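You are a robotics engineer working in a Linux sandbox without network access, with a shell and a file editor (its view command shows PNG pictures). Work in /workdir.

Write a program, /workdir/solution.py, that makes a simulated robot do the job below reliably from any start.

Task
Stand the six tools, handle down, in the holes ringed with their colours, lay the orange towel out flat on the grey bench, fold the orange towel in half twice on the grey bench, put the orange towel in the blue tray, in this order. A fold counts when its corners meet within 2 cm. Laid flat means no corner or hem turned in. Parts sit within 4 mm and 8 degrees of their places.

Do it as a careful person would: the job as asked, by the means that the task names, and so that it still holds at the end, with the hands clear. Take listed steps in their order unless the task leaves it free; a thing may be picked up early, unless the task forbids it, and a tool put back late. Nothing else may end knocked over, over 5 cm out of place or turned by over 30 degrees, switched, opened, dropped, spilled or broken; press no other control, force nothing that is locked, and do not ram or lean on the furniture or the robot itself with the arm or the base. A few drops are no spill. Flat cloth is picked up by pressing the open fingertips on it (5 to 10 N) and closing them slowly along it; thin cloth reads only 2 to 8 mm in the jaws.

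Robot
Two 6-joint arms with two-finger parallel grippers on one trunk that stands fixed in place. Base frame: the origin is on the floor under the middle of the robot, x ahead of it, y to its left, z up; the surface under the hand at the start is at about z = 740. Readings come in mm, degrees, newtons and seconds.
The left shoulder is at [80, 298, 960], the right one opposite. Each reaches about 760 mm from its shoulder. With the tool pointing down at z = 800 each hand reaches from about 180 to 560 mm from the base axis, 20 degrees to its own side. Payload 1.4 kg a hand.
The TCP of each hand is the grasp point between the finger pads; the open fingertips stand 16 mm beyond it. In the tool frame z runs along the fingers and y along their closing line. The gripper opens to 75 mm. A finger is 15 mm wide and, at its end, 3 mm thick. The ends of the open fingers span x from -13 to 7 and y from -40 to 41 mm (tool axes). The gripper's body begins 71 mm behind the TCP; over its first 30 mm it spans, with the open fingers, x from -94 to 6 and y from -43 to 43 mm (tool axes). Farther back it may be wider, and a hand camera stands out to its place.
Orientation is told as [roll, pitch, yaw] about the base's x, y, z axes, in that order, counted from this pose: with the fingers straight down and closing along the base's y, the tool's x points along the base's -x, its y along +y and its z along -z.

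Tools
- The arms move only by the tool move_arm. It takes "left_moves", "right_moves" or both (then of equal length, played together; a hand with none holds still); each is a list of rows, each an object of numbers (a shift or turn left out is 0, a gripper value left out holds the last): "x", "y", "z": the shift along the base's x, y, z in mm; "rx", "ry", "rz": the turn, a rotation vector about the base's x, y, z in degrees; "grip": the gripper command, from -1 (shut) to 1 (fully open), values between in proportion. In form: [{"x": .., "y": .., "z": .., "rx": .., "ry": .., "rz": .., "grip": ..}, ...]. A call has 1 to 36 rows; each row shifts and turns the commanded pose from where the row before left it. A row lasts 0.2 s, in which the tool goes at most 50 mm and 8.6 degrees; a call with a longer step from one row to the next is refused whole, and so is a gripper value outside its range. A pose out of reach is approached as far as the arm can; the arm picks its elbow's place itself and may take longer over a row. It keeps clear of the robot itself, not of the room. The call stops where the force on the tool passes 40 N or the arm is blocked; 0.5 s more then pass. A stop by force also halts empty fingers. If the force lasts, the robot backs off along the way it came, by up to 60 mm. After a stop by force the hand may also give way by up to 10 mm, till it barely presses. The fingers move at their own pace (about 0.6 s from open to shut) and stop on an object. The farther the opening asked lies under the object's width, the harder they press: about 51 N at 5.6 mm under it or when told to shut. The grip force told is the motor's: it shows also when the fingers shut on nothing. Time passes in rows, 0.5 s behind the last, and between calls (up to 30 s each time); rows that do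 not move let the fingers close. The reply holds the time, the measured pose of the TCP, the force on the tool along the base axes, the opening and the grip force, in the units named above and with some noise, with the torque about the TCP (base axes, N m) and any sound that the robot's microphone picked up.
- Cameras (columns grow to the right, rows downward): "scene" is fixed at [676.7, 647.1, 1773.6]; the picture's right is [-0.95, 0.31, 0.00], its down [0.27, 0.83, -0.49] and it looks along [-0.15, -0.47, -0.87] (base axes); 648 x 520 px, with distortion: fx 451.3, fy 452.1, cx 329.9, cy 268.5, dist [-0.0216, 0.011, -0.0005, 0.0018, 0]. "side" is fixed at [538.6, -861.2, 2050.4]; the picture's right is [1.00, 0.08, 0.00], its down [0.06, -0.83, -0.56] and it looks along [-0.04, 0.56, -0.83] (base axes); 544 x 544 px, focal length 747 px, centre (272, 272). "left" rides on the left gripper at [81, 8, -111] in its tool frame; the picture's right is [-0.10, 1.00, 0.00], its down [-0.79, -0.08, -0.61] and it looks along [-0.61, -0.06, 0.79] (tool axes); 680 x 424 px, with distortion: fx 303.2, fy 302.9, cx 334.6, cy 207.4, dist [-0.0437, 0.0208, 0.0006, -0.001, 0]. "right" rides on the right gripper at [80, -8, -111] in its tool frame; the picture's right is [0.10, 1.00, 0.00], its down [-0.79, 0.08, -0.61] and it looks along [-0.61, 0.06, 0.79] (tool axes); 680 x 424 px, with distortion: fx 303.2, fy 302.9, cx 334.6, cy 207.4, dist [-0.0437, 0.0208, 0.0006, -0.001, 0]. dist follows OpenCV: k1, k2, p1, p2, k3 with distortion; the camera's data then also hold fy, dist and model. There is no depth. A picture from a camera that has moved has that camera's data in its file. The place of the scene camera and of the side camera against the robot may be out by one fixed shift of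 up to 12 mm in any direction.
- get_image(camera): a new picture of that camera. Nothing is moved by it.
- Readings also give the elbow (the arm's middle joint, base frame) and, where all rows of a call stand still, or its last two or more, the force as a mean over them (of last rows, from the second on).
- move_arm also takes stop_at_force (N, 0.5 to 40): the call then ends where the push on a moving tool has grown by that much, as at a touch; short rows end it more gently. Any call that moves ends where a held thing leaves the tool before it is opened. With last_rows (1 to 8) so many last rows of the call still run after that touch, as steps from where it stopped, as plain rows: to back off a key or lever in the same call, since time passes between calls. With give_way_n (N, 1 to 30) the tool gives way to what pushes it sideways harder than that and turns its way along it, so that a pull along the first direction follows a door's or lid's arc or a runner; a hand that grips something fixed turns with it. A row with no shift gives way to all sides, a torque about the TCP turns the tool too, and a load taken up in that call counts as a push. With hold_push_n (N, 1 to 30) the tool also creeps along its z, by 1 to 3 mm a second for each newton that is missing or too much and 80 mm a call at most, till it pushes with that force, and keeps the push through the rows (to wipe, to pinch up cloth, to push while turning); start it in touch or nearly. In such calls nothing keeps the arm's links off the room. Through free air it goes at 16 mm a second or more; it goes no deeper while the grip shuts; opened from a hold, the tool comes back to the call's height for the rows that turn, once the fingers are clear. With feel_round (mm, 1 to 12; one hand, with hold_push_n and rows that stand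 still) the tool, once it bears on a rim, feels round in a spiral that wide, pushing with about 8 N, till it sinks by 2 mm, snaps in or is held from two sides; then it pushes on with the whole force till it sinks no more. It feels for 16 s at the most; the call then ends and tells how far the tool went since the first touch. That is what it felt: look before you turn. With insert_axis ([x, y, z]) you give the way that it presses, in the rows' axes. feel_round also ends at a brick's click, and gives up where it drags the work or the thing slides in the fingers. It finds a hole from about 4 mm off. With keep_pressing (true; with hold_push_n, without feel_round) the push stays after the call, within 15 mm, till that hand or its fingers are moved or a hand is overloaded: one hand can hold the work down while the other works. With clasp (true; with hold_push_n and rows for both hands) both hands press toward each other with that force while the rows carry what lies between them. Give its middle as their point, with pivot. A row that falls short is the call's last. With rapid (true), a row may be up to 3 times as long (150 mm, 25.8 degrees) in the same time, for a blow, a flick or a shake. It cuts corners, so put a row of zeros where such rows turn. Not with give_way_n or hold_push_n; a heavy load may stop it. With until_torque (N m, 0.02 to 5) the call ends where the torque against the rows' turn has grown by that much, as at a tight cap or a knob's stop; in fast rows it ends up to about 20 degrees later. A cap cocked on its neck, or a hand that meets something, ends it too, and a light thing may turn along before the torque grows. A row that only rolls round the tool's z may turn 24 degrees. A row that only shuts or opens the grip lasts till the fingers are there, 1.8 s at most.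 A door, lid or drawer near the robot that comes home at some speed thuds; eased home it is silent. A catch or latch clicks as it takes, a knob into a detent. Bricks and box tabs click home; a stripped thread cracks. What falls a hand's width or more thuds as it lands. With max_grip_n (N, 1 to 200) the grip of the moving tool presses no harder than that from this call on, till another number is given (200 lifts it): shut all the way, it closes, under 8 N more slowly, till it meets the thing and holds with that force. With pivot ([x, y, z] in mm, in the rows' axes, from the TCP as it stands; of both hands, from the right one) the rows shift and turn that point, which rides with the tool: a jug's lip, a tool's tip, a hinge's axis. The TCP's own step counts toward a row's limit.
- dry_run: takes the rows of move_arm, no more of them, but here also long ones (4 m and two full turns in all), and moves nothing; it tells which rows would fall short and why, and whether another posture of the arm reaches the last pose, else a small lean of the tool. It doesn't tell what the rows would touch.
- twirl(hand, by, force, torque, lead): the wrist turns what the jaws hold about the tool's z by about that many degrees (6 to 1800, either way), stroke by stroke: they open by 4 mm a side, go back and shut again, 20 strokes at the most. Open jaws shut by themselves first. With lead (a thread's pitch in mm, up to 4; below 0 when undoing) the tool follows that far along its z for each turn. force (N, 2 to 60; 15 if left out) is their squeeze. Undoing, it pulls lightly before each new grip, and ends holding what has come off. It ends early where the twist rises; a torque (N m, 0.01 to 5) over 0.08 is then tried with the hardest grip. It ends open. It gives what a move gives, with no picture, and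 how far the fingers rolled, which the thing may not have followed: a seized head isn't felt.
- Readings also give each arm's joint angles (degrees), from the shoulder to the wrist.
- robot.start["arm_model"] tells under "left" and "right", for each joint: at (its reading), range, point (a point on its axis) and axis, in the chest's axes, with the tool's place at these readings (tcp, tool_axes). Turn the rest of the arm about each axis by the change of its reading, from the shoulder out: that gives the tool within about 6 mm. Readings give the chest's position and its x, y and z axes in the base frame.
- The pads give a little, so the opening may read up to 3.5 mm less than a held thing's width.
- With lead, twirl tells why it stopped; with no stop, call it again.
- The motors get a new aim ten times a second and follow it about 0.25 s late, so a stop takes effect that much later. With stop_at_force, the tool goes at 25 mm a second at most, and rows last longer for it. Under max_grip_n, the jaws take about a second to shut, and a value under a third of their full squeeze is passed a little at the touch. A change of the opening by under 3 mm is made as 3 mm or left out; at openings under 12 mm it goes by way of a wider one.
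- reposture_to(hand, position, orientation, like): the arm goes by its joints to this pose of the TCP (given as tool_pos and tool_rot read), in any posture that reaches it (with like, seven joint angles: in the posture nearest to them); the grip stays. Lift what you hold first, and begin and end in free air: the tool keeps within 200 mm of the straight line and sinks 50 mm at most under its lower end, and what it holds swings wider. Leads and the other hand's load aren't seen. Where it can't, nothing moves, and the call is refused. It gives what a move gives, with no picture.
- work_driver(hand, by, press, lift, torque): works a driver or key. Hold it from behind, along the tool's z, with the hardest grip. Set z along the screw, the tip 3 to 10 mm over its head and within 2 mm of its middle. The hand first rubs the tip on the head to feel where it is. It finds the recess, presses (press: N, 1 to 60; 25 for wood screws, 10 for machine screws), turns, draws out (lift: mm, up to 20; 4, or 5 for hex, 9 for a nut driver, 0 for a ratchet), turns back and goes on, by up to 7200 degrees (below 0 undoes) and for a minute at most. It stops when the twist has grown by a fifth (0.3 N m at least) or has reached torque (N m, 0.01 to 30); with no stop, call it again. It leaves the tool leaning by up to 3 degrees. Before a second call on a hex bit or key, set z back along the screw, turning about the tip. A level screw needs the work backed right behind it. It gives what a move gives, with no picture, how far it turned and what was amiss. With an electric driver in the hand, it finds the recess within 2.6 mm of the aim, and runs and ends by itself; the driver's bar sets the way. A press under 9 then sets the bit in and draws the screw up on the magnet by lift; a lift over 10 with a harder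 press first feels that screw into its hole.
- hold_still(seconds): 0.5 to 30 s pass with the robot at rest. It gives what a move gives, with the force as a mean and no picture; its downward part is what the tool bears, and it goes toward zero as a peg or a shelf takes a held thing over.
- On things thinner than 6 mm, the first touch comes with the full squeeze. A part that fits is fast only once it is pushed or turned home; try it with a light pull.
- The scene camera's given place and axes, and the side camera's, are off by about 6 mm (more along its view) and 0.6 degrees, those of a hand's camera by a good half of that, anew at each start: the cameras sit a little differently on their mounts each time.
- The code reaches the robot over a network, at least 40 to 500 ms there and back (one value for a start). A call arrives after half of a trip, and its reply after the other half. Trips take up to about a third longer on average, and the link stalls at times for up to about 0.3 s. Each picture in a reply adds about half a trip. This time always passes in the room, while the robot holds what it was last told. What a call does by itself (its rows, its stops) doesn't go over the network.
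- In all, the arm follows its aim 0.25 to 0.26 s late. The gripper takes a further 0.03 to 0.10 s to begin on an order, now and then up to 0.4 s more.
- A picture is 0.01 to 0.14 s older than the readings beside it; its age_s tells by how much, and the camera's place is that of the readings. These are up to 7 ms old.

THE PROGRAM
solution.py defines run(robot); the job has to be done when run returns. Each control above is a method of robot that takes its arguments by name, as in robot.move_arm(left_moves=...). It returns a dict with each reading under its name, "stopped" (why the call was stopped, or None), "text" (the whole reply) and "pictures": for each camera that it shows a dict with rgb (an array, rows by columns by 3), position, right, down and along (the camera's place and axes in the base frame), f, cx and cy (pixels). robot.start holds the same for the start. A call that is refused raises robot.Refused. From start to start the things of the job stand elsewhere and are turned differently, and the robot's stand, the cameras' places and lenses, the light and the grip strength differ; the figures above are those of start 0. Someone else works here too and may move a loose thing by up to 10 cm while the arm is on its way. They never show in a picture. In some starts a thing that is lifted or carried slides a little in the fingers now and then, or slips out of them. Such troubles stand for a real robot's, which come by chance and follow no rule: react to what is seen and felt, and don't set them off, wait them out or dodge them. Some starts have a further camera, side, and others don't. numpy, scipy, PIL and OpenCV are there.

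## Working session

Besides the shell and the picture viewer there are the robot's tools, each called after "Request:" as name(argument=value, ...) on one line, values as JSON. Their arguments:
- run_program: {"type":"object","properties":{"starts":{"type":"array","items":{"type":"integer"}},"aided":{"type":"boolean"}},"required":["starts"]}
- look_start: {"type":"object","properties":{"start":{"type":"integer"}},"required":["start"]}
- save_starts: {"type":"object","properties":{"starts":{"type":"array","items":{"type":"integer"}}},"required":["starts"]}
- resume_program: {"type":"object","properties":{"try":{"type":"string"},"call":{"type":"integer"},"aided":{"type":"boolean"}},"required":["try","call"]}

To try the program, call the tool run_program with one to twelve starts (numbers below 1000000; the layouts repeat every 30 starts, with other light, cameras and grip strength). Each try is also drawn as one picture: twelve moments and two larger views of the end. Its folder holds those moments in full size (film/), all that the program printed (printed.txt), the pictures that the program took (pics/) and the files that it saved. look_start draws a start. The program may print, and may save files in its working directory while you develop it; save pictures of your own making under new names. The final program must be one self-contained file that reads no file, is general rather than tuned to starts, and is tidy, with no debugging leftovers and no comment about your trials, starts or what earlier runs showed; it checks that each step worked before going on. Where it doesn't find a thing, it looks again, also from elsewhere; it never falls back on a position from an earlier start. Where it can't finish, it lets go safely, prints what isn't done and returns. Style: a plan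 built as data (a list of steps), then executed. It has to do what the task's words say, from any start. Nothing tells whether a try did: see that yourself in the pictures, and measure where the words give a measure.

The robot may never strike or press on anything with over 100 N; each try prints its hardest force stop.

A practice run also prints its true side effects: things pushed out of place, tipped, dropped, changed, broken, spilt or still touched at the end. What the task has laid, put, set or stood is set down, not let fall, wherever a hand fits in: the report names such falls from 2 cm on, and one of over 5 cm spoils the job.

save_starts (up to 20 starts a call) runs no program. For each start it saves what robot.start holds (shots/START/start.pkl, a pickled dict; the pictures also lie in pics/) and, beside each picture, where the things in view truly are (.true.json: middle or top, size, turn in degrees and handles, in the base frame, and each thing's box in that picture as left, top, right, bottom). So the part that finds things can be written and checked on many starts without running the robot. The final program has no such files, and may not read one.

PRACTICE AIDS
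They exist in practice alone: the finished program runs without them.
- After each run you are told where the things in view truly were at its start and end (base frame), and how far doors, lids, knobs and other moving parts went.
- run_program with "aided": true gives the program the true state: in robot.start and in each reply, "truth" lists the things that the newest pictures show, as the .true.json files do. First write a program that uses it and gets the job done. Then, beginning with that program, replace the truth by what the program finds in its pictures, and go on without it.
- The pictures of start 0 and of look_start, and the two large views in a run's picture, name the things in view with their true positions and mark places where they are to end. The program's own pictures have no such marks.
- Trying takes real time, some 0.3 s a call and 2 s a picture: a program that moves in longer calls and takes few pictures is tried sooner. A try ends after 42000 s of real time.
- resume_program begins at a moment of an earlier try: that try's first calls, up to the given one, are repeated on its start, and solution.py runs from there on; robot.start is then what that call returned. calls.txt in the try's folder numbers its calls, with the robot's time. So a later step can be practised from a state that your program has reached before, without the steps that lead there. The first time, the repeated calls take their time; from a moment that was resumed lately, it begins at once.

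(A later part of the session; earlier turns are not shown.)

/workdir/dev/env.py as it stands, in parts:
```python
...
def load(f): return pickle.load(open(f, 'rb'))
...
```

```bash
cd /workdir; cat dev/h.py dev/devlib.py dev/env.py dev/t2.py dev/t4.py dev/last.sh dev/show.py dev/c3.py
```

```text
def off(scene, arms, opening=35, by=(0, 0, 70)):
    scene.rig.grip(arms, [opening], rest=1)
    carry(scene, {a: [(tips_of(a.pose) + by, a.pose[1])] for a in arms}, rest=2)
def ridge(scene, gap, way, axes, **k):
    "way: (x, y, z, heading from the right hand to the left, tilt); axes at heading 0"
    return carry(scene, {a: [(P(x, y, z) + a.side * gap / 2 * along(h), rz(h) @ rx(-t) @ axes[a]) for x, y, z, h, t in way] for a in axes}, **k)
def drag(spine, h, profile, tilt=0):
    return [(*(spine + s * along(h - 90))[:2], BENCH + z, h, tilt) for s, z in profile]
def SPREAD():
    c = TOWEL()[:, :2]; return cdist(c, c).max()
def REACH(u, ref):
    c = TOWEL(); v = np.cross(UP, u)
    return 'u', (c - ref) @ u, 'v', (c - c.mean(0)) @ v, 'z', c[:, 2], 'pairs', np.array([length(c[i] - c[j]) for i, j in ((0, 3), (1, 2), (0, 1), (3, 2), (0, 2), (1, 3))])
def fold2(scene, offset, opening, force, way, tilt, lean=8, inset=12, spine=None, gap=160):
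    global PINCH_FORCE
    rig = scene.rig; L, R = rig.left, rig.right
    rig.look('scene'); c = TOWEL()
    PINCH_FORCE = force
    u = unit((c[1] + c[2] - c[0] - c[3]) * [1, 1, 0]); y = heading(u) + 90
    mid = at_height((c[0] + c[1]) / 2, BENCH)
    m = mid - (inset + gap / 2) * along(y) + offset * u
    axes = {L: hand_axes(180, lean), R: hand_axes(0, 22)}
    grips = {k: (tips_at(m + k.side * gap / 2 * along(y), rz(y) @ axes[k]), np.zeros(3)) for k in axes}
    LOG(*REACH(u, mid))
    travel(scene, {a: raised(p, 50) for a, (p, _) in grips.items()}, openings={L: opening, R: opening})
    pinch(rig, grips, opening)
    SNAP(rig, 'shut', ['left'])
    LOG(*REACH(u, mid), [((tips_of(a.pose) - mid) @ u, a.width) for a in axes])
    gap = length(tips_of(L.pose) - tips_of(R.pose)) + 3
    ridge(scene, gap, [(m[0], m[1], 910, y, 0)], axes, speed=130, rest=3)
    SNAP(rig, 'hang', ['left'])
    CHECKPOINT('hang', scene)
    spine = m + (60 if way > 0 else -40) * u
    prof = lambda p: drag(spine, y, [(-way * s, z) for s, z in p], -way * tilt)
    ridge(scene, gap, prof([(200, 165)]), axes, speed=150, rest=2)
    ridge(scene, gap, prof([(125, 105), (65, 72), (22, 32), (0, 14)]), axes, speed=130, rest=2)
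    SNAP(rig, 'down', ['left'])
    rig.grip([L, R], [20, 35, 45], rest=2)
    carry(scene, {a: [(tips_of(a.pose) + [0, 0, 60], a.pose[1])] for a in axes}, rest=3)
    SNAP(rig, 'off', ['left'])
    LOG(*REACH(-way * u, spine))
    CHECKPOINT('off', scene)
def slant(scene, gap, spine, h, way, profile, axes, tilt, share=0.6, **k):
    "profile: (s, height of the right hand, height of the left hand, lag of the left hand)"
    out = {a: [] for a in axes}
    for s, zr, zl, lag in profile:
        w = np.sqrt(gap ** 2 - (zl - zr) ** 2 - lag ** 2)
        b = np.degrees(np.arctan2(zl - zr, w)); q = -way * np.degrees(np.arctan2(lag, w))
        for a in axes:
            p = at_height(spine, BENCH + (zl if a.side > 0 else zr)) - way * (s + (lag if a.side > 0 else 0)) * along(h - 90) + (w if a.side > 0 else 0) * along(h) - gap / 2 * along(h)
            out[a].append((p, rz(h - q) @ ry(-b * share) @ rx(way * tilt) @ axes[a]))
    return carry(scene, out, **k)
def press(rig, arm, pose, force):
    rig.move({arm: [pose]}, speed=50, rest=0)
    rig.move({arm: [pose]}, speed=50, rest=2, push=-force * UP)
def foldover(scene, inside, opening, tilt, gap=162, lean=16, force=8, end_height=22, sweep=((35, 22), (55, 26), (65, 70)), wide=22, across=98, ahead=4):
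    global PINCH_FORCE
    rig = scene.rig; L, R = rig.left, rig.right
    rig.look('scene'); c = TOWEL()
    PINCH_FORCE = force
    u = unit((c[1] + c[2] - c[0] - c[3]) * [1, 1, 0]); y = heading(u) + 90
    total = length((c[1] - c[0])[:2])
    m = at_height(c[0] - across * along(y), BENCH) - (opening / 2 - inside) * u
    axes = {L: hand_axes(180, lean), R: hand_axes(0, lean)}
    grips = {k: (tips_at(m + k.side * gap / 2 * along(y), rz(y) @ rx(-3) @ axes[k]), np.zeros(3)) for k in axes}
    LOG([(k.slack(p), scene.room(k, p, opening, grips[rig.other(k)][0])) for k, (p, _) in grips.items()], *REACH(u, m))
    travel(scene, {a: raised(p, 50) for a, (p, _) in grips.items()}, openings={L: opening, R: opening})
    pinch(rig, grips, opening)
    SNAP(rig, 'shut', ['left', 'right'])
    LOG([(tips_of(a.pose) - m) @ np.array([u, along(y), UP]).T for a in axes], [a.width for a in axes], *REACH(u, m))
    CHECKPOINT('shut', scene)
    ridge(scene, gap, drag(m, y, [(0, 60), (10, 122)], 0), axes, speed=110, rest=2)
    SNAP(rig, 'apex', ['left', 'right'])
    CHECKPOINT('apex', scene)
    c = TOWEL(); end = at_height(c[1] - across * along(y), BENCH)
    LOG('s at apex', (end - tips_of(L.pose)) @ u, tips_of(L.pose)[2] - BENCH)
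    last = inside - ahead
    ridge(scene, gap, drag(end, y, [(-last - 98, end_height + 100)], 0) + drag(end, y, [(-last - 45, end_height + 46), (-last, end_height)], -tilt), axes, speed=90, rest=3)
    SNAP(rig, 'down', ['left', 'right'])
    LOG([(tips_of(a.pose) - end) @ np.array([u, along(y), UP]).T for a in axes], *REACH(u, end))
    CHECKPOINT('down', scene)
    rig.play({a: [a.aim] for a in axes}, {a: [wide] for a in axes})
    SNAP(rig, 'open', ['left', 'right'])
    ridge(scene, gap, drag(end, y, [(-last + s, z) for s, z in sweep], -tilt), axes, speed=70, rest=4)
    SNAP(rig, 'off', ['left', 'right'])
    LOG(SPREAD(), *REACH(u, end))
    CHECKPOINT('off', scene)
def transfer(scene, inside=45, opening=60, roll=6, force=8, lean=10, high=48, width=200, shift=0):
    global PINCH_FORCE
    rig = scene.rig; L, R = rig.left, rig.right
    rig.look('scene'); c = TOWEL(); o = TRUTH('orange towel'); LOG(o['corners'])
    PINCH_FORCE = force
    y = heading(tips_of(L.pose) - tips_of(R.pose)); u = along(y - 90); v = along(y)
    corner = at_height(c[1], BENCH)
    m = corner - (72 + shift) * u - (width - inside + opening / 2) * v
    axes = rz(y - 90) @ rx(roll) @ hand_axes(0, lean)
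    pose = tips_at(m + 2 * UP, axes)
    rig.move({L: [raised(L.pose, 60), rest_pose(L)]}, straight=False)
    travel(scene, {R: raised(pose, 60)}, openings={R: opening})
    SNAP(rig, 'over', ['right'])
    pinch(rig, {R: (raised(pose, 0), np.zeros(3))}, opening)
    SNAP(rig, 'shut', ['right', 'side'])
    LOG(R.width, (tips_of(R.pose) - corner) @ np.array([u, v, UP]).T, *REACH(u, corner))
    CHECKPOINT('shut', scene)
    tray = scene.tray; free = width - inside
    up = rz(tray.yaw) @ hand_axes(0, lean)
    def go(tag, *way):
        carry(scene, {R: [(tray.to_base([x, yy, z]), up) for x, yy, z in way]}, speed=100, rest=2)
        SNAP(rig, tag, ['side']); LOG(R.width, *REACH(u, corner))
    here = tray.to_local(tips_of(R.pose)); x = np.clip(here[0], -40, 40)
    go('up', (here[0], here[1] - 10, 25), (x, 135, high), (x, 100, high))
    go('rim', (x, 30, high - 6))
    go('in', (x, 114 - 18 - free, 30), (x, 114 - 18 - free, 14))
    SNAP(rig, 'down', ['right'])
    CHECKPOINT('down', scene)
    p, Rr = R.pose
    rig.move({R: [(p + 10 * UP, Rr)]}, speed=50, openings={R: 55}, rest=3)
    rig.move({R: [(p + 100 * UP, Rr)]}, speed=100, rest=3)
    SNAP(rig, 'off', ['right', 'side']); LOG(SPREAD(), *REACH(u, corner))


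# ======== development helpers (not part of the final program)
import copy, os, pickle, time, traceback
np.set_printoptions(precision=1, suppress=True, linewidth=220)
_STATE = dict(t=0.0, calls=0, truth={}, n=0)
def LOG(*a):
    with open('log.txt', 'a') as f:
        print('%6.1f #%d' % (_STATE['t'], _STATE['calls']), *[round(float(x), 2) if isinstance(x, (float, np.floating)) else x for x in a], file=f)
def SAVE(name, image):
    _STATE['n'] += 1
    cv2.imwrite('d%03d_%s.png' % (_STATE['n'], name), np.ascontiguousarray(image[..., ::-1]) if image.ndim == 3 else image)
def DUMP(name, thing):
    _STATE['n'] += 1
    pickle.dump(thing, open('d%03d_%s.pkl' % (_STATE['n'], name), 'wb'))
def TRUTH(name):
    return _STATE['truth'].get(name)
def ALIAS():
    import sys, types
    m = types.ModuleType('<run_path>'); m.__dict__.update(globals()); sys.modules['<run_path>'] = m
def _slim(self):
    d = dict(self.__dict__); d.pop('lab', None); d['free'] = d['free'].astype(np.uint8); return d
def _fat(self, d):
    self.__dict__.update(d); self.free = self.free.astype(np.float32); self.lab = cv2.cvtColor(self.rgb.astype(np.float32) / 255, cv2.COLOR_RGB2Lab)
View.__getstate__, View.__setstate__ = _slim, _fat
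class Spy:
    def __init__(self, robot):
        ALIAS()
        self._r = robot; self.start = robot.start; self.Refused = robot.Refused
        self._see(robot.start)
    def _see(self, r):
        _STATE['t'] = r.get('t', _STATE['t'])
        for o in r.get('truth', []):
            if 'top' in o: _STATE.setdefault('places', {})[o['name']] = o
            if 'centre' in o: _STATE['truth'][o['name']] = o
        odd = {k: v for k, v in r.items() if not any(s in k for s in ('tool_', 'ft_force', 'torque', 'gripper_', 'joint angles', 'elbow', 'chest', 'truth', 'pictures', 'text', 'arm_model', 'joints allow', 'mean force', 'taken', 'stops so far', 'stopped in')) and k != 't' and v}
        if odd: LOG('  REPLY', odd)
    def __getattr__(self, name):
        def call(**k):
            r = getattr(self._r, name)(**k)
            _STATE['calls'] += 1
            self._see(r)
            return r
        return call
def CHECKPOINT(tag, scene, *things):
    robot, scene.rig.robot = scene.rig.robot, None
    pickle.dump((scene, things), open('cp_%d.pkl' % _STATE['calls'], 'wb'))
    scene.rig.robot = robot
    LOG('checkpoint', tag)
def RESTORE(robot, path):
    scene, things = pickle.load(open(path, 'rb'))
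    scene.rig.robot = robot
    if getattr(scene, 'tray', None) is None:
        scene.tray = None
    _STATE['calls'] = int(path.split('_')[-1][:-4])
    return (scene, *things)
def TOWEL():
    o = TRUTH('orange towel')
    return np.array(o['own_corners'])
def SNAP(rig, tag, names=None):
    views = [rig.look(n) for n in (names or rig.fixed)]
    DUMP(tag, views)
    o = TRUTH('orange towel') or {}
    LOG('SNAP', _STATE['n'], tag, np.array(o.get('own_corners', [])).astype(int).tolist(), o.get('lies_open'), o.get('top_z'), {k: v for k, v in o.items() if k not in ('name', 'centre', 'corners', 'own_corners', 'lies_open', 'top_z', 'box')})
    return views
def TRUE_TRAY(scene):
    o = TRUTH('blue tray') or _STATE['places']['blue tray']
    scene.tray = Tray(level_pose(o.get('centre', o.get('top')), wrap(o['yaw'] + 90, 180)))
def P(*a): return np.array(a, float)
def two(rig, a, b, Ra, Rb):
    return {rig.left: (np.array(a, float), Ra), rig.right: (np.array(b, float), Rb)}
def go(rig, *steps, **k):
    LOG('   slack', [[round(a.slack(p)) for a, p in poses.items()] for poses in steps])
    rig.move({a: [poses[a] for poses in steps] for a in steps[0]}, **k)
def VARIANT(base, variants):
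    "the variant for this try, by the number of its folder"
    import glob
    n = max(int(os.path.basename(d)[:3]) for d in glob.glob('/workdir/runs/[0-9]*'))
    LOG('VARIANT', n, os.getcwd(), variants[(n - base) % len(variants)])
    return variants[(n - base) % len(variants)]
import glob, sys
sys.path.insert(0, '/workdir/dev')
for _f in sorted(glob.glob('/workdir/dev/src/[0-8]*.py')) + ['/workdir/dev/devlib.py']:
    exec(compile(open(_f).read(), _f, 'exec'))
ALIAS()
from mont import mont
def LOG(*a): print(*[round(float(x), 2) if isinstance(x, (float, np.floating)) else x for x in a])
def SAVE(name, image): pass
def DUMP(name, thing): pass
def load(f): return pickle.load(open(f, 'rb'))
import json
def picture_of(f):
    p = json.load(open(f[:-4] + '.json')); p['rgb'] = cv2.imread(f)[..., ::-1].copy(); return p
class Replay:
    "gives the pictures of a run in their order"
    def __init__(self, run):
        self.start = load('/workdir/shots/%s/start.pkl' % run.split('start')[1])
        self.files = [f for f in sorted(glob.glob('/workdir/runs/%s/pics/*.png' % run)) if not os.path.basename(f).startswith('000')]
    def get_image(self, camera):
        f = self.files.pop(0); assert camera in os.path.basename(f), (f, camera)
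        return {'pictures': {camera: picture_of(f)}}
def survey_views(run, n=14):
    r = Replay(run); rig = Rig(r); views = []
    while len(views) < n:
        name = os.path.basename(r.files[0])[:-4].split('_')[-1]
        if name == 'right' and len(views) > 4 and views[-1].name == 'left': break
        views.append(rig.look(name))
    return rig, views
class Fake:
    "a robot that goes exactly where it is told"
    Refused = Exception
    def __init__(self, scene): self.scene = scene
def fake(scene):
    rig = scene.rig
    def play(aims, grips=None, rest=0, **k):
        for a in aims:
            a.aim = aims[a][-1]; a.q = a.aim.copy()
            if grips and a in grips: a.width = max(grips[a][-1], 4)
        return True
    rig.play = play
    for a in rig.arms.values(): a.aims = lambda track: track

def run(robot):
    robot = Spy(robot)
    scene = Scene(robot); rig = scene.rig
    survey(scene)
    CHECKPOINT('surveyed', scene)
    for colour in ('green', 'purple', 'yellow', 'black', 'blue', 'red'):
        LOG(colour)
        try:
            stand_tool(scene, colour)
        except Failure as e:
            LOG('FAILED', colour, e)
            CHECKPOINT('failed', scene)
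            return
    withdraw(rig)
    rig.grip([rig.left], [75], rest=3)
    CHECKPOINT('tools', scene)
    DUMP('top', [rig.look(n) for n in rig.fixed])
def run(robot):
    robot = Spy(robot)
    high = VARIANT(47, [105, 150])
    scene, = RESTORE(robot, '/workdir/runs/046_start6/cp_153.pkl'); rig = scene.rig; L, R = rig.left, rig.right
    tray = scene.tray; free = 160; u = along(-7); corner = P(480, 60, BENCH)
    up = rz(tray.yaw) @ hand_axes(0, 10)
    def go(tag, *way):
        carry(scene, {R: [(tray.to_base([x, yy, z]), up) for x, yy, z in way]}, speed=100, rest=2)
        SNAP(rig, tag, ['side']); LOG(R.width, tray.to_local(tips_of(R.pose)), *REACH(u, corner), (TRUTH('blue tray') or _STATE['places']['blue tray']))
    here = tray.to_local(tips_of(R.pose)); x = np.clip(here[0], -40, 40); LOG(here)
    go('up', (here[0], here[1] + 20, 60), (x, 190, high))
    go('up', (x, 100, high))
    go('rim', (x, 50, high))
    go('rim', (x, 5, high - 15))
    go('in', (x, 114 - 18 - free + 10, 40), (x, 114 - 18 - free, 14))
    SNAP(rig, 'down', ['right'])
    p, Rr = R.pose
    rig.move({R: [(p + 10 * UP, Rr)]}, speed=50, openings={R: 55}, rest=3)
    rig.move({R: [(p + 100 * UP, Rr)]}, speed=100, rest=3)
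    SNAP(rig, 'off', ['right', 'side']); LOG(SPREAD(), *REACH(u, corner))
#!/bin/bash
cd /workdir; r=$(ls -d runs/* | tail -1); date; echo $r; grep -v "carry\|travel" $r/log.txt | cut -c1-${3:-300}; python3 dev/show.py ${1:-2} ${2:-1} $r/d*.pkl
exec(open('/workdir/dev/env.py').read())
# usage: show.py cols scale pkl...   shows the views inside the dumps, hand views turned upright
def views_in(o):
    if isinstance(o, View) or type(o).__name__=='View': return [o]
    if isinstance(o,(list,tuple)): return [v for x in o for v in views_in(x)]
    return []
ims=[]
for f in sys.argv[3:]:
    for v in views_in(load(f)):
        im=v.rgb[...,::-1].copy()
        ims.append(cv2.rotate(im,cv2.ROTATE_180) if v.name in SIDES else im)
mont(ims,'/workdir/dev/m.png',int(sys.argv[1]),float(sys.argv[2]))
exec(open('/workdir/dev/env.py').read())
import re
src=open('/workdir/dev/'+sys.argv[1]).read()
path=re.search(r"RESTORE\(robot, '(.*?)'",src).group(1)
def RESTORE(robot,path):
    scene,things=load(path); fake(scene); scene.rig.look=lambda n:None; return (scene,*things)
Spy=lambda r:r
VARIANT=lambda b,v:v[0]
TRUTH=lambda n:{"corners":0}
SNAP=CHECKPOINT=lambda *a:None
seq=[np.array(x,float) for x in eval(sys.argv[2])]
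TOWEL=lambda:seq.pop(0) if len(seq)>1 else seq[0]
exec(open('/workdir/dev/h.py').read()); exec(src); t=time.time(); run(None); print(time.time()-t)
```

```bash
cd /workdir; cat dev/src/60_tools.py | sed -n 1,361p
```

```text
# ---------------------------------------------------------------- standing the tools
# A handle is given as (end, axis): the middle of its free end, and the direction from there to the head.

GRASP_LEAN, GRASP_OPENING, LET_GO_OPENING = 22.0, 34.0, 26.0
# A handle that meets the near rim slides in as the wrist yields, one on the far rim jams: so aim a little short.
HOLE_AIM = np.array([-0.6, 0.0, 0.0])


def handle_in(frame, handle):
    return frame[0] + frame[1] @ handle[0], frame[1] @ handle[1]


def handle_scores(views, colour, ends, axes, first=2.0):
    """For each of many handles, how well the views show its colour on it, from first on, and none around it: 1 at best."""
    s = np.arange(first, HANDLE_LENGTH - 1, 3.0)
    total = count = 0
    for view in views:
        mask = cv2.GaussianBlur(colour_mask(view, colour).astype(np.float32), (0, 0), 0.8)
        side = unit(np.cross(axes, ends - view.pose[0]))[:, None]

        def amount(image, stations, offsets):
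            return sum(sample(image, view.project(ends[:, None] + stations[:, None] * axes[:, None] + o * side)).sum(1) for o in offsets) / len(offsets)

        shown = amount(view.free, s, (-3.5, 0, 3.5))
        beyond = np.array([-3.0, -6, -9, HANDLE_LENGTH + 4, HANDLE_LENGTH + 8])[0 if first < 5 else 3:]
        total = total + 1.5 * amount(mask, s, (-3.5, 0, 3.5)) - 0.5 * shown - amount(mask, s, (-10, 10)) - amount(mask, beyond, (0,))
        count = count + shown
    return total / max(count.max(), 8)


def fit_handle(views, colour, handle, frame, spread, with_end=True):
    """Fits a handle to the edges in the views; spread tells its freedom in the frame's axes. Also tells the share of edges that agree."""
    middle = handle[0] + HANDLE_LENGTH / 2 * handle[1]

    def trial(x):
        axis = turn(frame @ x[3:]) @ handle[1]
        return middle + frame @ x[:3] - HANDLE_LENGTH / 2 * axis, axis

    def edges_in(view, x):
        outline = Outline()
        outline.handle(*trial(x), view.pose[0], colour, 20, with_end)
        return outline.arrays()

    x = np.zeros(6)
    for reach in (7, 4, 3, 2):
        matches = [match_edges(view, view.pose, edges_in(view, x), reach, reach > 2) for view in views]

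        def misfit(y):
            across = np.concatenate([((view.project(edges_in(view, y)[0][found]) - uv) * normal).sum(1)
                                     for view, (uv, normal, found) in zip(views, matches)]) / max(reach / 5, 0.5)
            return np.concatenate([np.sign(across) * np.sqrt(np.log1p(across ** 2)), y / spread])

        solved = least_squares(misfit, x, method='lm', max_nfev=60)
        x = solved.x
    in_view = sum(view.sees(edges_in(view, x)[0]).sum() for view in views)
    return trial(x), (abs(solved.fun[:-6]) < 1.3).sum() / max(in_view, 20)


def lying_handle(views, colour, middle, yaw):
    """The handle that lies near this middle and heading, from two views or more, with its score."""
    rng = np.random.default_rng(0)
    mean, spread = np.array([*middle, yaw, 0.0]), np.array([9, 9, 12, 6, 7.0])
    for _ in range(6):
        x = mean + spread * rng.standard_normal((1200, 5))
        axes = np.column_stack([np.cos(np.radians(x[:, 3])), np.sin(np.radians(x[:, 3])), np.tan(np.radians(x[:, 4]))])
        axes = unit(axes)
        scores = handle_scores(views, colour, x[:, :3] - HANDLE_LENGTH / 2 * axes, axes)
        elite = x[np.argsort(scores)[-40:]]
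        mean, spread = elite.mean(0), 1.3 * elite.std(0) + 0.2
    k = scores.argmax()
    middle, axis = x[k, :3], axes[k]

    def head_shows(way):
        line = middle + np.outer(np.arange(4.0, 32, 2) + HANDLE_LENGTH / 2, way)
        side = 17 * unit(np.cross(way, UP))
        shown = [sample(v.lab, v.project(np.array([line - side / 6, line, line + side / 6, line - side, line + side]))) for v in views]
        return np.mean([length(s[:3, None] - s[None, 3:]).min(1).mean() for s in shown])

    axis = max((axis, -axis), key=head_shows)
    return fit_handle(views, colour, (middle - HANDLE_LENGTH / 2 * axis, axis), np.eye(3), np.full(6, 3.0))[0], scores[k]


def find_fixtures(scene):
    """Looks for the stand and the board anew; returns the views."""
    rig, board, stand = scene.rig, scene.board, scene.stand
    withdraw(rig)
    views = [rig.look(name) for name in rig.fixed]
    found = set()
    for fixture, shift, swerve in ((stand, 0, 20), (board, 0, -20), (stand, -90, 40), (stand, 90, -30)):
        if fixture not in found:
            view = look_at(rig, rig.left, fixture.to_base(fixture.middle + [0, shift, 0]), 360, swerve)
            if view:
                views.append(view)
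                if stand.anchor(view, [level_pose(*search_stand(view, stand.rings))]):
                    found.add(stand)
                if board.anchor(view, [stand.pose, level_pose(*search_board(view)[:2])]):
                    found.add(board)
    if stand not in found:
        raise Failure('the stand is not in view')
    return views


def find_tool(scene, colour, views):
    """Finds a tool that is not where it was, first roughly by the given views and then from close by."""
    rig, board = scene.rig, scene.board
    board.lying.pop(colour, None)
    plan = Plan((120, -200), (860, 560), 4.0)
    for further in ((), ((350, 50), (600, 50), (350, 430), (600, 430))):
        views = views + [view for xy in further for view in [look_at(rig, rig.left, at_height(xy, BENCH), 400)] if view]
        marks = [[(s, 0, 0) for s in np.linspace(-48, 48, 13)]]
        layers = {z: standing_out(plan, views, [colour], z, 1.0) for z in (7, 19, 31, 43)}
        for _ in range(3):
            (score, xy, yaw), z = max(((best_match(plan, [layer], marks, range(0, 180, 8)), z) for z, layer in layers.items()), key=lambda b: b[0][0])
            middle = at_height(xy, BENCH + z)
            close = [view for swerve in (-40, 40) for view in [look_at(rig, rig.left, middle, 270, swerve)] if view]
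            if len(close) == 2:
                handle, score = lying_handle(close, colour, middle, yaw)
                LOG('  candidate', middle, yaw, score, handle[0], handle[1] * 57.3)
                if score > 0.5:
                    board.lying[colour] = handle_in(undo(board.pose), handle)
                    return
            for layer in layers.values():
                layer[length(plan.xy - xy) < 40] = 0
    raise Failure('it is nowhere to be seen')


def plan_grasp(scene, colour, handle, stations):
    """The hand's pose that takes this handle with most room and reach, with the camera toward the handle's end; or None."""
    end, axis = handle
    level = along(heading(axis))
    points = np.vstack([gripper_points(GRASP_OPENING), gripper_points(2 * HANDLE_RADIUS)])
    best = (-4.0, None)
    for roll in (0, -8, 8, -16, 16, -24, 24, -34, 34):
        tilt = swing_onto(level, axis) @ turn(roll * level)
        R = tilt @ hand_axes(heading(axis), -GRASP_LEAN)
        for station in stations:
            for height in (4, 7, 10, 12):
                pose = end + station * axis + height * tilt @ UP, R
                reach = min(scene.rig.left.slack(raised(pose, up)) for up in (0, 60))
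                if reach > 2:
                    room = scene.clearance(pose[0] + points @ R.T, but=colour)
                    merit = min(room, 3.5) + 0.2 * min(reach, 10) - 0.03 * abs(roll) - 0.3 * height + 0.06 * (station - stations[0])
                    best = max(best, (merit, pose, room, reach, roll, station, height), key=lambda b: b[0])
    LOG('  grasp', best[0], *best[2:])
    return best[1]


def holds_tool(arm):
    return 7 < arm.width < 16


def take_tool(scene, colour):
    """Picks up a lying tool; returns its handle in the hand's frame."""
    rig, board, arm = scene.rig, scene.board, scene.rig.left
    end, axis = handle = handle_in(board.pose, board.lying[colour])
    grasp = (plan_grasp(scene, colour, handle, (50, 56, 62, 68))
             or plan_grasp(scene, colour, (end + HANDLE_LENGTH * axis, -axis), (48, 54, 60)))
    if grasp is None:
        raise Failure('the hand cannot get at it')
    held = handle_in(undo(grasp), handle)
    hover = raised(grasp, 55)
    above = at_height(hover[0], max(hover[0][2] + 40, min(arm.pose[0][2], BENCH + 170))), hover[1]
    rig.move({arm: [above], rig.right: [rest_pose(rig.right)]}, straight=False, openings={arm: GRASP_OPENING}, rest=0)
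    rig.move({arm: [hover]}, rest=3)
    view = rig.look('left')
    if abs(board.lying[colour][0] - board.in_notch(colour)[0]).max() < 8:
        handle = handle_in(board.anchor(view) or board.pose, board.lying[colour])
    seen, share = fit_handle([view], colour, handle, rz(heading(axis)), np.array([8, 3, 0.5, 0.3, 0.3, 2.0]))
    score = handle_scores([view], colour, seen[0][None], seen[1][None])[0]
    LOG('  lying', seen[0] - handle[0], seen[1] * 57.3, share, score)
    if share < 0.6 or score < 0.35:
        raise Failure('it has moved')
    R = swing_onto(axis, seen[1]) @ grasp[1]
    grasp = seen[0] - R @ held[0], R
    rig.move({arm: [raised(grasp, 25)]}, speed=90, rest=2)
    rig.settle({arm: raised(grasp, 25)}, 2.0, weights=(1, 1, 0.4))
    rig.move({arm: [grasp]}, speed=50, rest=2)
    LOG('  settled', rig.settle({arm: grasp}, 1.3), arm.pose[0] - grasp[0])
    rig.grip([arm], [24, 16, 0], rest=2)
    end, axis = handle_in(undo(arm.pose), seen)
    del board.lying[colour]
    rig.move({arm: [raised(grasp, 25)]}, speed=60, rest=0)
    if not holds_tool(arm):
        raise Failure('it is not in the fingers')
    return end * [1, 0, 1], unit(axis * [1, 0, 1])


def lay_tool_back(scene, colour, held):
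    """Lays the held tool into its notch and lets go."""
    rig, board, arm = scene.rig, scene.board, scene.rig.left
    end, axis = handle_in(board.pose, board.in_notch(colour))
    R = hand_axes(heading(axis) + (180 if held[1][0] > 0 else 0), -GRASP_LEAN)
    R = swing_onto(R @ held[1], axis) @ R
    R = max((turn(roll * axis) @ R for roll in (0, -12, 12, -24, 24)), key=lambda R: min(arm.slack((end - R @ held[0], R)), 8))
    goal = end + 2 * UP - R @ held[0], R
    rig.move({arm: [raised(arm.pose, max(BENCH + 150 - arm.pose[0][2], 0)), raised(goal, 110)]}, straight=False, rest=0)
    for height in (25, 0):
        rig.move({arm: [raised(goal, height)]}, speed=70, rest=2)
        rig.settle({arm: raised(goal, height)}, 2.0, tries=2)
    rig.grip([arm], [18, GRASP_OPENING], rest=2)
    rig.move({arm: [raised(goal, 70)]})
    board.lying[colour] = board.in_notch(colour)


def watching_pose(scene, colour):
    """Where the right hand sees a hole from the side, past the tools that stand."""
    stand, arm = scene.stand, scene.rig.right
    target, R = stand.to_base(stand.hole(colour) + 20 * UP), hand_axes(stand.yaw + 58, 50)
    poses = [(target - distance * R @ unit([-0.43, 0, 0.9]) - R @ arm.mount()[0], R) for distance in range(300, 520, 20)]
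    return next((pose for pose in poses if arm.slack(pose) > 5), rest_pose(arm))


def upright_pose(held, end):
    """The hand's pose, in the stand's frame, that holds the tool upright with its handle's end at this place."""
    R = hand_axes(0, 90 - GRASP_LEAN)
    R = swing_onto(R @ held[1], UP) @ R
    return end - R @ held[0], R


def measure_held(scene, colour, held):
    """Looks at the held tool with both hands; returns its handle in the hand's frame, and the stand's frame if the left hand saw it."""
    rig, stand, arm = scene.rig, scene.stand, scene.rig.left
    views = [rig.look('right'), rig.look('left')]
    if not holds_tool(arm):
        raise Failure('it has slipped out of the fingers')
    DUMP('held', ([copy.deepcopy(v) for v in views], stand, held, colour, arm))
    aside = stand.anchor(views[0])
    if aside is None:
        raise Failure('the stand has moved')
    frame = stand.anchor(views[1])
    views[0].pose = chain(frame or aside, chain(undo(aside), views[0].pose))
    parts = [arm.pose[0] + part @ arm.pose[1].T for part in gripper_parts(arm.width + 2)]
    ring = stand.to_base([stand.hole(colour) + (RING_RADIUS + 1) * along(a) for a in range(0, 360, 30)])
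    views[0].hide(parts + [ring])
    views[1].hide([np.vstack(parts[3:6] + parts[8:11]), ring])
    slips = np.array([(angle, slide) for angle in range(-30, 31, 2) for slide in range(-30, 31, 2)])
    ends, axes = np.array([handle_in((arm.pose[0], arm.pose[1] @ ry(a)), (held[0] + s * held[1], held[1])) for a, s in slips]).transpose(1, 0, 2)
    scores = handle_scores(views, colour, ends, axes) - 0.002 * abs(slips).sum(1)
    k = scores.argmax()
    seen, share = fit_handle(views, colour, (ends[k], axes[k]), arm.pose[1], np.array([3, 1.5, 3, 1.5, 4, 1.5]))
    found = handle_in(undo(arm.pose), seen)
    over = handle_in(undo(frame or aside), seen)
    LOG('  measured', scores[k], share, found[0], found[1] * 57.3, 'over hole', over[0] - stand.hole(colour), over[1] * 57.3, frame is None)
    if scores[k] < 0.25:
        raise Failure('it does not sit in the fingers as it should')
    return found, frame


def aim_at_hole(scene, colour, held):
    """Looks and corrects until the handle's end is just over its hole."""
    rig, stand, arm = scene.rig, scene.stand, scene.rig.left
    aim = stand.hole(colour) + HOLE_AIM
    for attempt in range(7):
        held, seen = measure_held(scene, colour, held)
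        frame = seen or stand.pose
        end, axis = handle_in(undo(frame), handle_in(arm.pose, held))
        miss = end - aim
        near = length(axis[:2]) < 0.04 and miss[2] < 12
        if seen and near and abs(miss[0]) < 1.8 + 0.1 * attempt and abs(miss[1]) < 1.0 + 0.1 * attempt:
            break
        goal = chain(frame, upright_pose(held, aim + 6 * UP))
        fine = near and length(miss[:2]) < 5
        if not fine:
            rig.move({arm: [raised(goal, max(miss[2] - 14, 0)), goal]}, speed=50, rest=2)
        rig.settle({arm: goal}, 0.7 if fine else 1.0, held[0], (1, 1, 0.4), swing=not fine)
    return held, frame


def lower_into_hole(scene, colour, held, frame):
    """Lowers the handle to the bottom of the hole, as far as the hand has room; tells whether it went in."""
    rig, arm = scene.rig, scene.rig.left
    aim, above = scene.stand.hole(colour) + HOLE_AIM, arm.pose

    def miss():
        return handle_in(undo(frame), handle_in(arm.pose, held))[0] - aim

    def pose_at(ahead, depth):
        return above[0] + frame[1] @ [ahead - first[0], 0, -depth - first[2]], above[1]

    first = miss()
    for ahead, depth in ((0, 8), (-3, 9), (0, 13)):
        rig.move({arm: [pose_at(ahead, depth)]}, speed=25, rest=2)
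        LOG('  down', depth, miss(), arm.force)
        if miss()[2] < -5.5:
            break
    else:
        rig.move({arm: [raised(above, 3)]}, speed=40, rest=2)
        return False
    points = gripper_points(LET_GO_OPENING) @ above[1].T
    deepest = next((d for d in np.arange(HOLE_DEPTH - 1, 18, -1) if scene.clearance(pose_at(0, d)[0] + points) > 2.5), 18)
    for depth in (17, deepest):
        rig.move({arm: [pose_at(0.4, depth)]}, speed=25, rest=2)
    LOG('  down', depth, miss(), arm.force)
    return miss()[2] < -12


def put_in_hole(scene, colour, held):
    """Turns the held tool upright, sets it down in its hole, and backs away."""
    rig, stand, arm = scene.rig, scene.stand, scene.rig.left
    hole, watch = stand.hole(colour), watching_pose(scene, colour)
    rig.move({arm: [raised(arm.pose, max(BENCH + 115 - arm.pose[0][2], 0))] + [stand.placed(upright_pose(held, hole + way)) for way in ([-65, 0, 50], 25 * UP)],
              rig.right: [rig.right.pose, pose_between(rig.right.pose, watch, 0.6), watch]}, speed=120, rest=3)
    for _ in range(4):
        held, frame = aim_at_hole(scene, colour, held)
        if lower_into_hole(scene, colour, held, frame):
            break
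    else:
        raise Failure('it does not go into its hole')
    rig.grip([arm], [17, LET_GO_OPENING], rest=2)
    (p, R), back = arm.pose, -along(stand.yaw)
    rig.move({arm: [(p + 35 * back + 16 * UP, R), (p + 70 * back + 70 * UP, R)]}, speed=70, rest=1)


def stands_in_hole(scene, colour, view):
    frame = scene.stand.anchor(view)
    if frame is None:
        return False
    end, axis = handle_in(frame, scene.stand.in_hole(colour))
    axes = unit(axis + [(x, y, 0) for x in (-0.03, 0, 0.03) for y in (-0.03, 0, 0.03)])
    score = handle_scores([view], colour, np.tile(end, (len(axes), 1)), axes, HOLE_DEPTH + 4).max()
    LOG('  STANDS', colour, score, [(o['tilt'], o['foot_top_z'][0]) for n, o in _STATE['truth'].items() if n.startswith(colour + ' ') and 'tray' not in n])
    return score > 0.5


def stand_tool(scene, colour):
    """Stands one tool in its hole, looking for things anew whenever they are not as expected."""
    rig, arm = scene.rig, scene.rig.left
    held = trouble = None
    for attempt in range(6):
        try:
            if trouble:
                views = find_fixtures(scene)
                if held and not holds_tool(arm):
                    held = None
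                if held and attempt >= 3:
                    held = lay_tool_back(scene, colour, held)
                if not held:
                    rig.move({arm: [rest_pose(arm)], rig.right: [watching_pose(scene, colour)]}, straight=False, openings={arm: FULL_OPENING}, rest=3)
                    if stands_in_hole(scene, colour, rig.look('right')):
                        break
                    rig.move({rig.right: [rest_pose(rig.right)]}, straight=False)
                    find_tool(scene, colour, views)
            held = held or take_tool(scene, colour)
            if held[1][0] > 0:
                held = lay_tool_back(scene, colour, held)
                held = take_tool(scene, colour)
            put_in_hole(scene, colour, held)
            held = None
            if stands_in_hole(scene, colour, rig.look('right')):
                break
            raise Failure('it does not stand in its hole')
        except Failure as failure:
            trouble = failure
            LOG('TROUBLE', colour, failure)
    else:
        if held and holds_tool(arm):
            lay_tool_back(scene, colour, held)
        raise trouble
    scene.stand.filled.add(colour)
```

View /workdir/start0/pics/000_scene.png

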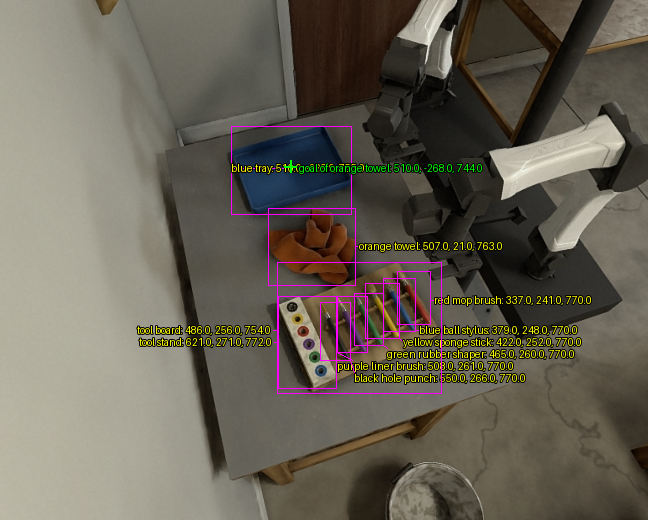

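```bash
cd /workdir; ls runs/016_start6 runs/022_start6 runs/029_start6 runs/033_start6 runs/045_start6 | head -120; python3 - <<'E'
import json,glob
for s in range(20):
    t=json.load(open(f'/workdir/shots/{s}/pics/000_scene.true.json'))['things']
    d={o['name']:o for o in t}
    if s==0:
        for o in t: print(o)
    tw=d['orange towel']; tr=d.get('blue tray')
    print(s, 'towel',[round(x) for x in tw['centre']], 'tray',[round(x) for x in tr.get('centre',tr.get('top'))], round(tr['yaw']), 'side' if glob.glob(f'/workdir/shots/{s}/pics/000_side.png') else '')
E
```

```text
runs/016_start6:
calls.txt
cp_102.pkl
cp_79.pkl
cp_91.pkl
d001_tips.pkl
d002_let.pkl
d003_hover.pkl
d004_shut.pkl
d005_edge.pkl
d006_down.pkl
d007_off.pkl
d008_flat.pkl
film
film.png
log.txt
pics
printed.txt
solution.py

runs/022_start6:
calls.txt
cp_109.pkl
cp_118.pkl
cp_98.pkl
d001_flat.pkl
d002_over.pkl
d003_down.pkl
d004_off.pkl
film
film.png
log.txt
pics
printed.txt
solution.py

runs/029_start6:
calls.txt
cp_109.pkl
cp_114.pkl
cp_124.pkl
cp_128.pkl
cp_133.pkl
d001_shut.pkl
d002_hang.pkl
d003_half.pkl
d004_shut.pkl
d005_hang.pkl
d006_down.pkl
d007_quarter.pkl
film
film.png
log.txt
pics
printed.txt
solution.py

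runs/033_start6:
calls.txt
cp_115.pkl
d001_half.pkl
film
film.png
log.txt
pics
printed.txt
solution.py

runs/045_start6:
calls.txt
cp_143.pkl
d001_open.pkl
d002_half.pkl
d003_swept.pkl
d004_off.pkl
film
film.png
log.txt
pics
printed.txt
solution.py
{'name': 'tool stand', 'centre': [621.0, 271.0, 772.0], 'size': [208.0, 54.0, 40.0], 'yaw': -84.0, 'tilt': 0, 'foot_top_z': [752.0, 792.0], 'box': [278, 296, 336, 388]}
{'name': 'red mop brush', 'centre': [337.0, 241.0, 770.0], 'size': [16.0, 16.0, 156.0], 'yaw': 6.0, 'tilt': 90, 'foot_top_z': [761.0, 780.0], 'box': [397, 271, 430, 324]}
{'name': 'blue ball stylus', 'centre': [379.0, 248.0, 770.0], 'size': [13.0, 13.0, 152.0], 'yaw': 6.0, 'tilt': 90, 'foot_top_z': [762.0, 778.0], 'box': [383, 278, 415, 331]}
{'name': 'yellow sponge stick', 'centre': [422.0, 252.0, 770.0], 'size': [22.0, 22.0, 154.0], 'yaw': 6.0, 'tilt': 90, 'foot_top_z': [757.0, 784.0], 'box': [365, 283, 399, 338]}
{'name': 'green rubber shaper', 'centre': [465.0, 260.0, 770.0], 'size': [13.0, 13.0, 147.0], 'yaw': 6.0, 'tilt': 90, 'foot_top_z': [762.0, 778.0], 'box': [354, 293, 383, 345]}
{'name': 'purple liner brush', 'centre': [508.0, 261.0, 770.0], 'size': [13.0, 13.0, 154.0], 'yaw': 6.0, 'tilt': 90, 'foot_top_z': [762.0, 778.0], 'box': [337, 296, 367, 352]}
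{'name': 'black hole punch', 'centre': [550.0, 266.0, 770.0], 'size': [13.0, 13.0, 155.0], 'yaw': 6.0, 'tilt': 90, 'foot_top_z': [762.0, 778.0], 'box': [320, 302, 350, 360]}
{'name': 'orange towel', 'centre': [507.0, 21.0, 763.0], 'corners': [[497.0, 146.0, 757.0], [415.0, 34.0, 758.0], [472.0, -79.0, 755.0], [633.0, -57.0, 745.0]], 'top_z': 806.0, 'own_corners': [[436.0, 70.0, 743.0], [503.0, -39.0, 745.0], [629.0, -75.0, 748.0], [480.0, 72.0, 772.0]], 'lies_open': 0.28, 'box': [268, 208, 355, 285]}
{'name': 'grey bench', 'top': [530.0, 15.0, 740.0], 'size': [970.0, 650.0], 'yaw': -90.0}
{'name': 'blue tray', 'top': [510.0, -268.0, 744.0], 'size': [228.0, 288.0], 'yaw': -87.0}
{'name': 'tool board', 'centre': [486.0, 256.0, 754.0], 'size': [220.0, 340.0, 28.0], 'yaw': -84.0, 'tilt': 0, 'foot_top_z': [740.0, 768.0], 'box': [277, 262, 441, 393]}
{'name': 'blue tray', 'centre': [510.0, -268.0, 755.0], 'size': [240.0, 300.0, 30.0], 'yaw': -87.0, 'tilt': 0, 'foot_top_z': [740.0, 770.0], 'box': [231, 126, 351, 214]}
0 towel [507, 21, 763] tray [510, -268, 755] -87 side
1 towel [509, -27, 762] tray [501, -352, 744] -89 side
2 towel [509, -77, 762] tray [507, -406, 744] -92 side
3 towel [459, -77, 762] tray [564, -375, 744] -92 side
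4 towel [509, 23, 762] tray [431, -328, 755] -86 side
5 towel [457, 22, 763] tray [373, -318, 755] -95 side
6 towel [459, 23, 762] tray [511, -317, 744] -91 side
7 towel [459, -27, 762] tray [352, -332, 755] -99 side
8 towel [508, -28, 762] tray [479, -308, 755] -94 side
9 towel [509, -27, 762] tray [441, -336, 755] -79 side
10 towel [459, 23, 762] tray [413, -296, 755] -73 side
11 towel [506, 22, 763] tray [579, -314, 744] -85 side
12 towel [457, 21, 763] tray [420, -250, 755] -85 side
13 towel [459, 23, 762] tray [449, -284, 755] -95 side
14 towel [409, -77, 762] tray [301, -385, 755] -100 side
15 towel [509, -27, 762] tray [591, -343, 744] -87 side
16 towel [558, 22, 762] tray [421, -303, 755] -88 side
17 towel [459, -77, 762] tray [383, -399, 755] -102 side
18 towel [509, -27, 762] tray [564, -353, 744] -82 side
19 towel [509, -27, 762] tray [410, -327, 755] -75 side
```

```bash
cd /workdir; cat runs/016_start6/log.txt | cut -c1-260; python3 dev/show.py 3 0.8 runs/016_start6/d001_tips.pkl runs/016_start6/d002_let.pkl runs/016_start6/d003_hover.pkl runs/016_start6/d005_edge.pkl runs/022_start6/d001_flat.pkl; sed -n '/^def run/,$p' runs/016_start6/solution.py;  sed -n '/^def run/,$p' runs/012_start6/solution.py; sed -n '/^def run/,$p' runs/011_start6/solution.py
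```

```text
 122.9 #71    carry {'l': [(-13, 16, 10, 192), (0, 8, 9, 194)], 'r': [(13, 16, 9, 192), (0, 8, 9, 194)]}
 126.4 #72    carry {'l': [(0, 0, 12, 179), (0, 0, 17, 135), (0, 0, 13, 92)], 'r': [(0, 0, 12, 179), (0, 0, 17, 140), (0, 0, 13, 90)]}
 130.5 #74 SNAP 1 tips [[479, 178, 860], [324, 63, 751], [451, -193, 871], [285, -80, 743]] 0.38 882.0 {}
 130.5 #74    carry {'r': [(0, 0, 18, 40), (0, 0, 21, 47)]}
 134.6 #76    carry {'r': [(0, 8, 23, 90)]}
 136.3 #79 SNAP 2 let [[479, 179, 860], [324, 63, 751], [541, -189, 749], [286, -80, 743]] 0.43 879.0 {}
 136.3 #79 checkpoint let
 136.3 #79 inward -9.9 3.2 60.1
 136.3 #79    travel 70 15.23 33.23
 140.1 #81 SNAP 3 hover [[479, 179, 860], [324, 63, 751], [541, -188, 750], [286, -80, 743]] 0.43 879.0 {}
 143.9 #84   press [ 0.   0.  -0.3] [-0.6  0.5  6.8]
 151.0 #85   shut [ 2.5 -2.1 -0.5] [-0.6 -0.4  7.2] 4.6
 151.0 #86 SNAP 4 shut [[479, 180, 860], [337, 47, 757], [541, -189, 750], [283, -80, 743]] 0.43 878.0 {}
 151.0 #86    carry {'l': [(0, 8, 21, 129), (15, 8, 11, 168), (30, 16, 14, 180), (45, 24, 17, 188), (53, 32, 19, 183), (62, 40, 15, 174), (70, 56, 27, 178)], 'r': [(60, 8, 34, 106), (67, 0, 9, 150), (73, 8, 9, 174), (80, 24, 17, 190), (77, 32, 17, 184), (73, 4
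 158.9 #87 [ 607.1  137.3 1147.2] [ 604.5 -137.4 1152. ] [ 6.  -1.5  3. ] [0.1 0.6 1.6] 4.6 2.3
 158.9 #91 SNAP 5 edge [[620, 128, 1136], [602, -145, 1152], [590, -157, 755], [623, 131, 757]] 0.09 1167.0 {}
 158.9 #91 checkpoint edge
 158.9 #91    carry {'l': [(70, 56, 34, 177), (66, 32, 25, 173), (62, 16, 20, 177), (58, 0, 17, 155), (54, 0, 38, 110), (50, 0, 37, 41), (45, 0, 29, 10)], 'r': [(70, 56, 19, 168), (75, 32, 12, 162), (80, 16, 16, 172), (85, 0, 15, 136), (90, 0, 37, 68), (95, 0,
 167.0 #95 SNAP 6 down [[231, 140, 744], [239, -146, 763], [565, -134, 743], [511, 155, 743]] 0.86 763.0 {}
 173.2 #96    carry {'l': [(45, 0, 33, 46)], 'r': [(105, 0, 37, 30)]}
 174.8 #99 SNAP 7 off [[204, 140, 743], [220, -148, 752], [565, -134, 743], [512, 155, 743]] 0.88 759.0 {}
 174.8 #99    travel 70 2.84 20.84
 180.9 #102 SNAP 8 flat [[204, 140, 743], [220, -148, 752], [565, -134, 743], [512, 155, 743]] 0.88 759.0 {}
 180.9 #102 checkpoint flat
def run(robot):
    robot = Spy(robot)
    scene, = RESTORE(robot, '/workdir/runs/012_start6/cp_70.pkl'); rig = scene.rig; L, R = rig.left, rig.right
    rig.look('scene'); TRUE_TRAY(scene)
    carry(scene, {L: [(P(310, 220, 1010), 0)], R: [(P(310, -220, 1010), 0)]}, rest=3)
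    carry(scene, {L: [(P(325, 215, 960), 0), (P(480, 180, 860), 0)], R: [(P(325, -215, 960), 0), (P(480, -180, 860), 0)]}, speed=90)
    SNAP(rig, 'tips', ['scene'])
    carry(scene, {R: [(P(500, -130, 760), 0)]}, speed=90)
    rig.grip([R], [35], rest=1)
    carry(scene, {R: [(P(500, -160, 860), 0)]}, rest=2)
    SNAP(rig, 'let', ['scene', 'right'])
    CHECKPOINT('let', scene)
    c = TOWEL(); b = c[1]
    inward = heading(unit(c[0] - b) * [1, 1, 0] + unit(c[2] - b) * [1, 1, 0])
    cost, pose = pinch_pose(scene, R, at_height(b + 14 * along(inward), BENCH), inward - 20, L.pose, (45, P(235, -135, 740)))
    LOG('inward', inward, cost, yaw_of(pose[1]))
    travel(scene, {R: raised(pose, 60)})
    SNAP(rig, 'hover', ['right'])
    pinch(rig, {R: pose}, steps=3)
    SNAP(rig, 'shut', ['right'])
    y = yaw_of(pose[1])
    carry(scene, {L: [(P(470, 180, 900), 0), (P(450, 135, 1050), 45), (P(620, 138, 1150), 70)], R: [(tips_of(raised(pose, 70)), y), (P(420, -125, 1050), y + 20), (P(620, -138, 1150), y + 10)]}, rest=5)
    LOG(L.pose[0], R.pose[0], L.force, R.force, L.width, R.width)
    SNAP(rig, 'edge', ['scene', 'side', 'right', 'left'])
    CHECKPOINT('edge', scene)
    carry(scene, {L: [(P(640, 138, 1110), 70), (P(270, 138, 770), 50), (P(235, 138, 748), 45)], R: [(P(640, -138, 1110), y + 10), (P(270, -138, 770), y + 35), (P(235, -138, 748), y + 45)]}, speed=110, rest=2)
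    SNAP(rig, 'down', ['scene', 'right', 'left'])
    rig.grip([L, R], [35], rest=2)
    carry(scene, {a: [(tips_of(a.pose) + [0, 10 * a.side, 70], yaw_of(a.pose[1]))] for a in (L, R)}, rest=2)
    SNAP(rig, 'off', ['right', 'left'])
    travel(scene, {a: rest_pose(a) for a in (L, R)})
    SNAP(rig, 'flat')
    CHECKPOINT('flat', scene)
def run(robot):
    robot = Spy(robot)
    scene, = RESTORE(robot, '/workdir/runs/011_start6/cp_46.pkl'); rig = scene.rig; L, R = rig.left, rig.right
    # probe the robot's own stand
    for x, lean in ((260, 0), (230, 0), (200, 0), (170, 0)):
        goal = forward(1, L.joints_for(tips_at(np.array([x, 150., 740]), hand_axes(0, lean)))); now = forward(1, L.aim)
        mid = goal[0] + [60, 0, 200], goal[1]
        rows = [dict(zip(('x', 'y', 'z', 'rx', 'ry', 'rz'), np.append(b[0] - a[0], turn_of(b[1] @ a[1].T)).tolist())) for a, b in ((now, mid), (mid, goal))]
        LOG(x, robot.dry_run(left_moves=rows)['text'][:300])
    go(rig, {L: rest_pose(L), R: (np.array([470., 20, 1250]), hand_axes(35, 80))}, rest=5)
    SNAP(rig, 'hang', ['scene'])
    go(rig, {R: (np.array([440., -110, 1090]), hand_axes(25, 60))}, speed=110, rest=2)
    go(rig, {R: (np.array([420., -200, 1020]), hand_axes(15, 50))}, speed=110, rest=4)
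    SNAP(rig, 'trail')
    c = TOWEL()[0]; inward = heading(R.pose[0] - c)
    LOG('inward', inward)
    pose = tips_at(at_height(c + 14 * along(inward), BENCH), hand_axes(wrap(inward + 90 + 30, 180) - 30, 15))
    go(rig, {L: raised(pose, 80)}, straight=False, rest=3)
    SNAP(rig, 'hover', ['left'])
    pinch(rig, {L: pose}, 45)
    SNAP(rig, 'shut', ['left'])
    go(rig, {L: raised(pose, 80)}, rest=0)
    go(rig, two(rig, [450, 150, 1080], [450, -230, 1080], hand_axes(-25, 45), hand_axes(25, 45)))
    go(rig, two(rig, [450, 200, 1080], [450, -245, 1080], hand_axes(-25, 45), hand_axes(25, 45)), rest=5)
    LOG(L.pose[0], R.pose[0], L.force, R.force, L.width, R.width)
    SNAP(rig, 'diagonal')
    CHECKPOINT('diagonal', scene)
def run(robot):
    robot = Spy(robot)
    scene = Scene(robot); rig = scene.rig; L, R = rig.left, rig.right
    survey(scene)
    withdraw(rig)
    SNAP(rig, 'start')
    CHECKPOINT('surveyed', scene)
    c = TOWEL()[2]
    pose = tips_at(at_height(c + 26 * along(130), BENCH), hand_axes(40, 25))
    LOG(R.slack(pose))
    rig.move({R: [raised(pose, 100)]}, straight=False, rest=3)
    SNAP(rig, 'hover', ['right'])
    pinch(rig, {R: pose}, 45)
    SNAP(rig, 'shut', ['right'])
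    rig.move({R: [raised(pose, 60)]}, speed=80, rest=3)
    LOG(R.width)
    SNAP(rig, 'lifted', ['right'])
    rig.move({R: [(np.array([480., 0, 1000]), hand_axes(35, 35)), (np.array([450., 0, 1240]), hand_axes(35, 60))]}, rest=8)
    LOG(R.width, R.pose[0], R.force)
    A = hand_axes(-50, 62)
    look = np.array([450., 0, 1030]) - 440 * A @ unit([-0.55, 0, 0.83]) - A @ L.mount()[0], A
    LOG(L.slack(look))
    rig.move({L: [look]}, straight=False, rest=4)
    SNAP(rig, 'hang', ['left', 'scene', 'side'])
    CHECKPOINT('hang', scene)
```

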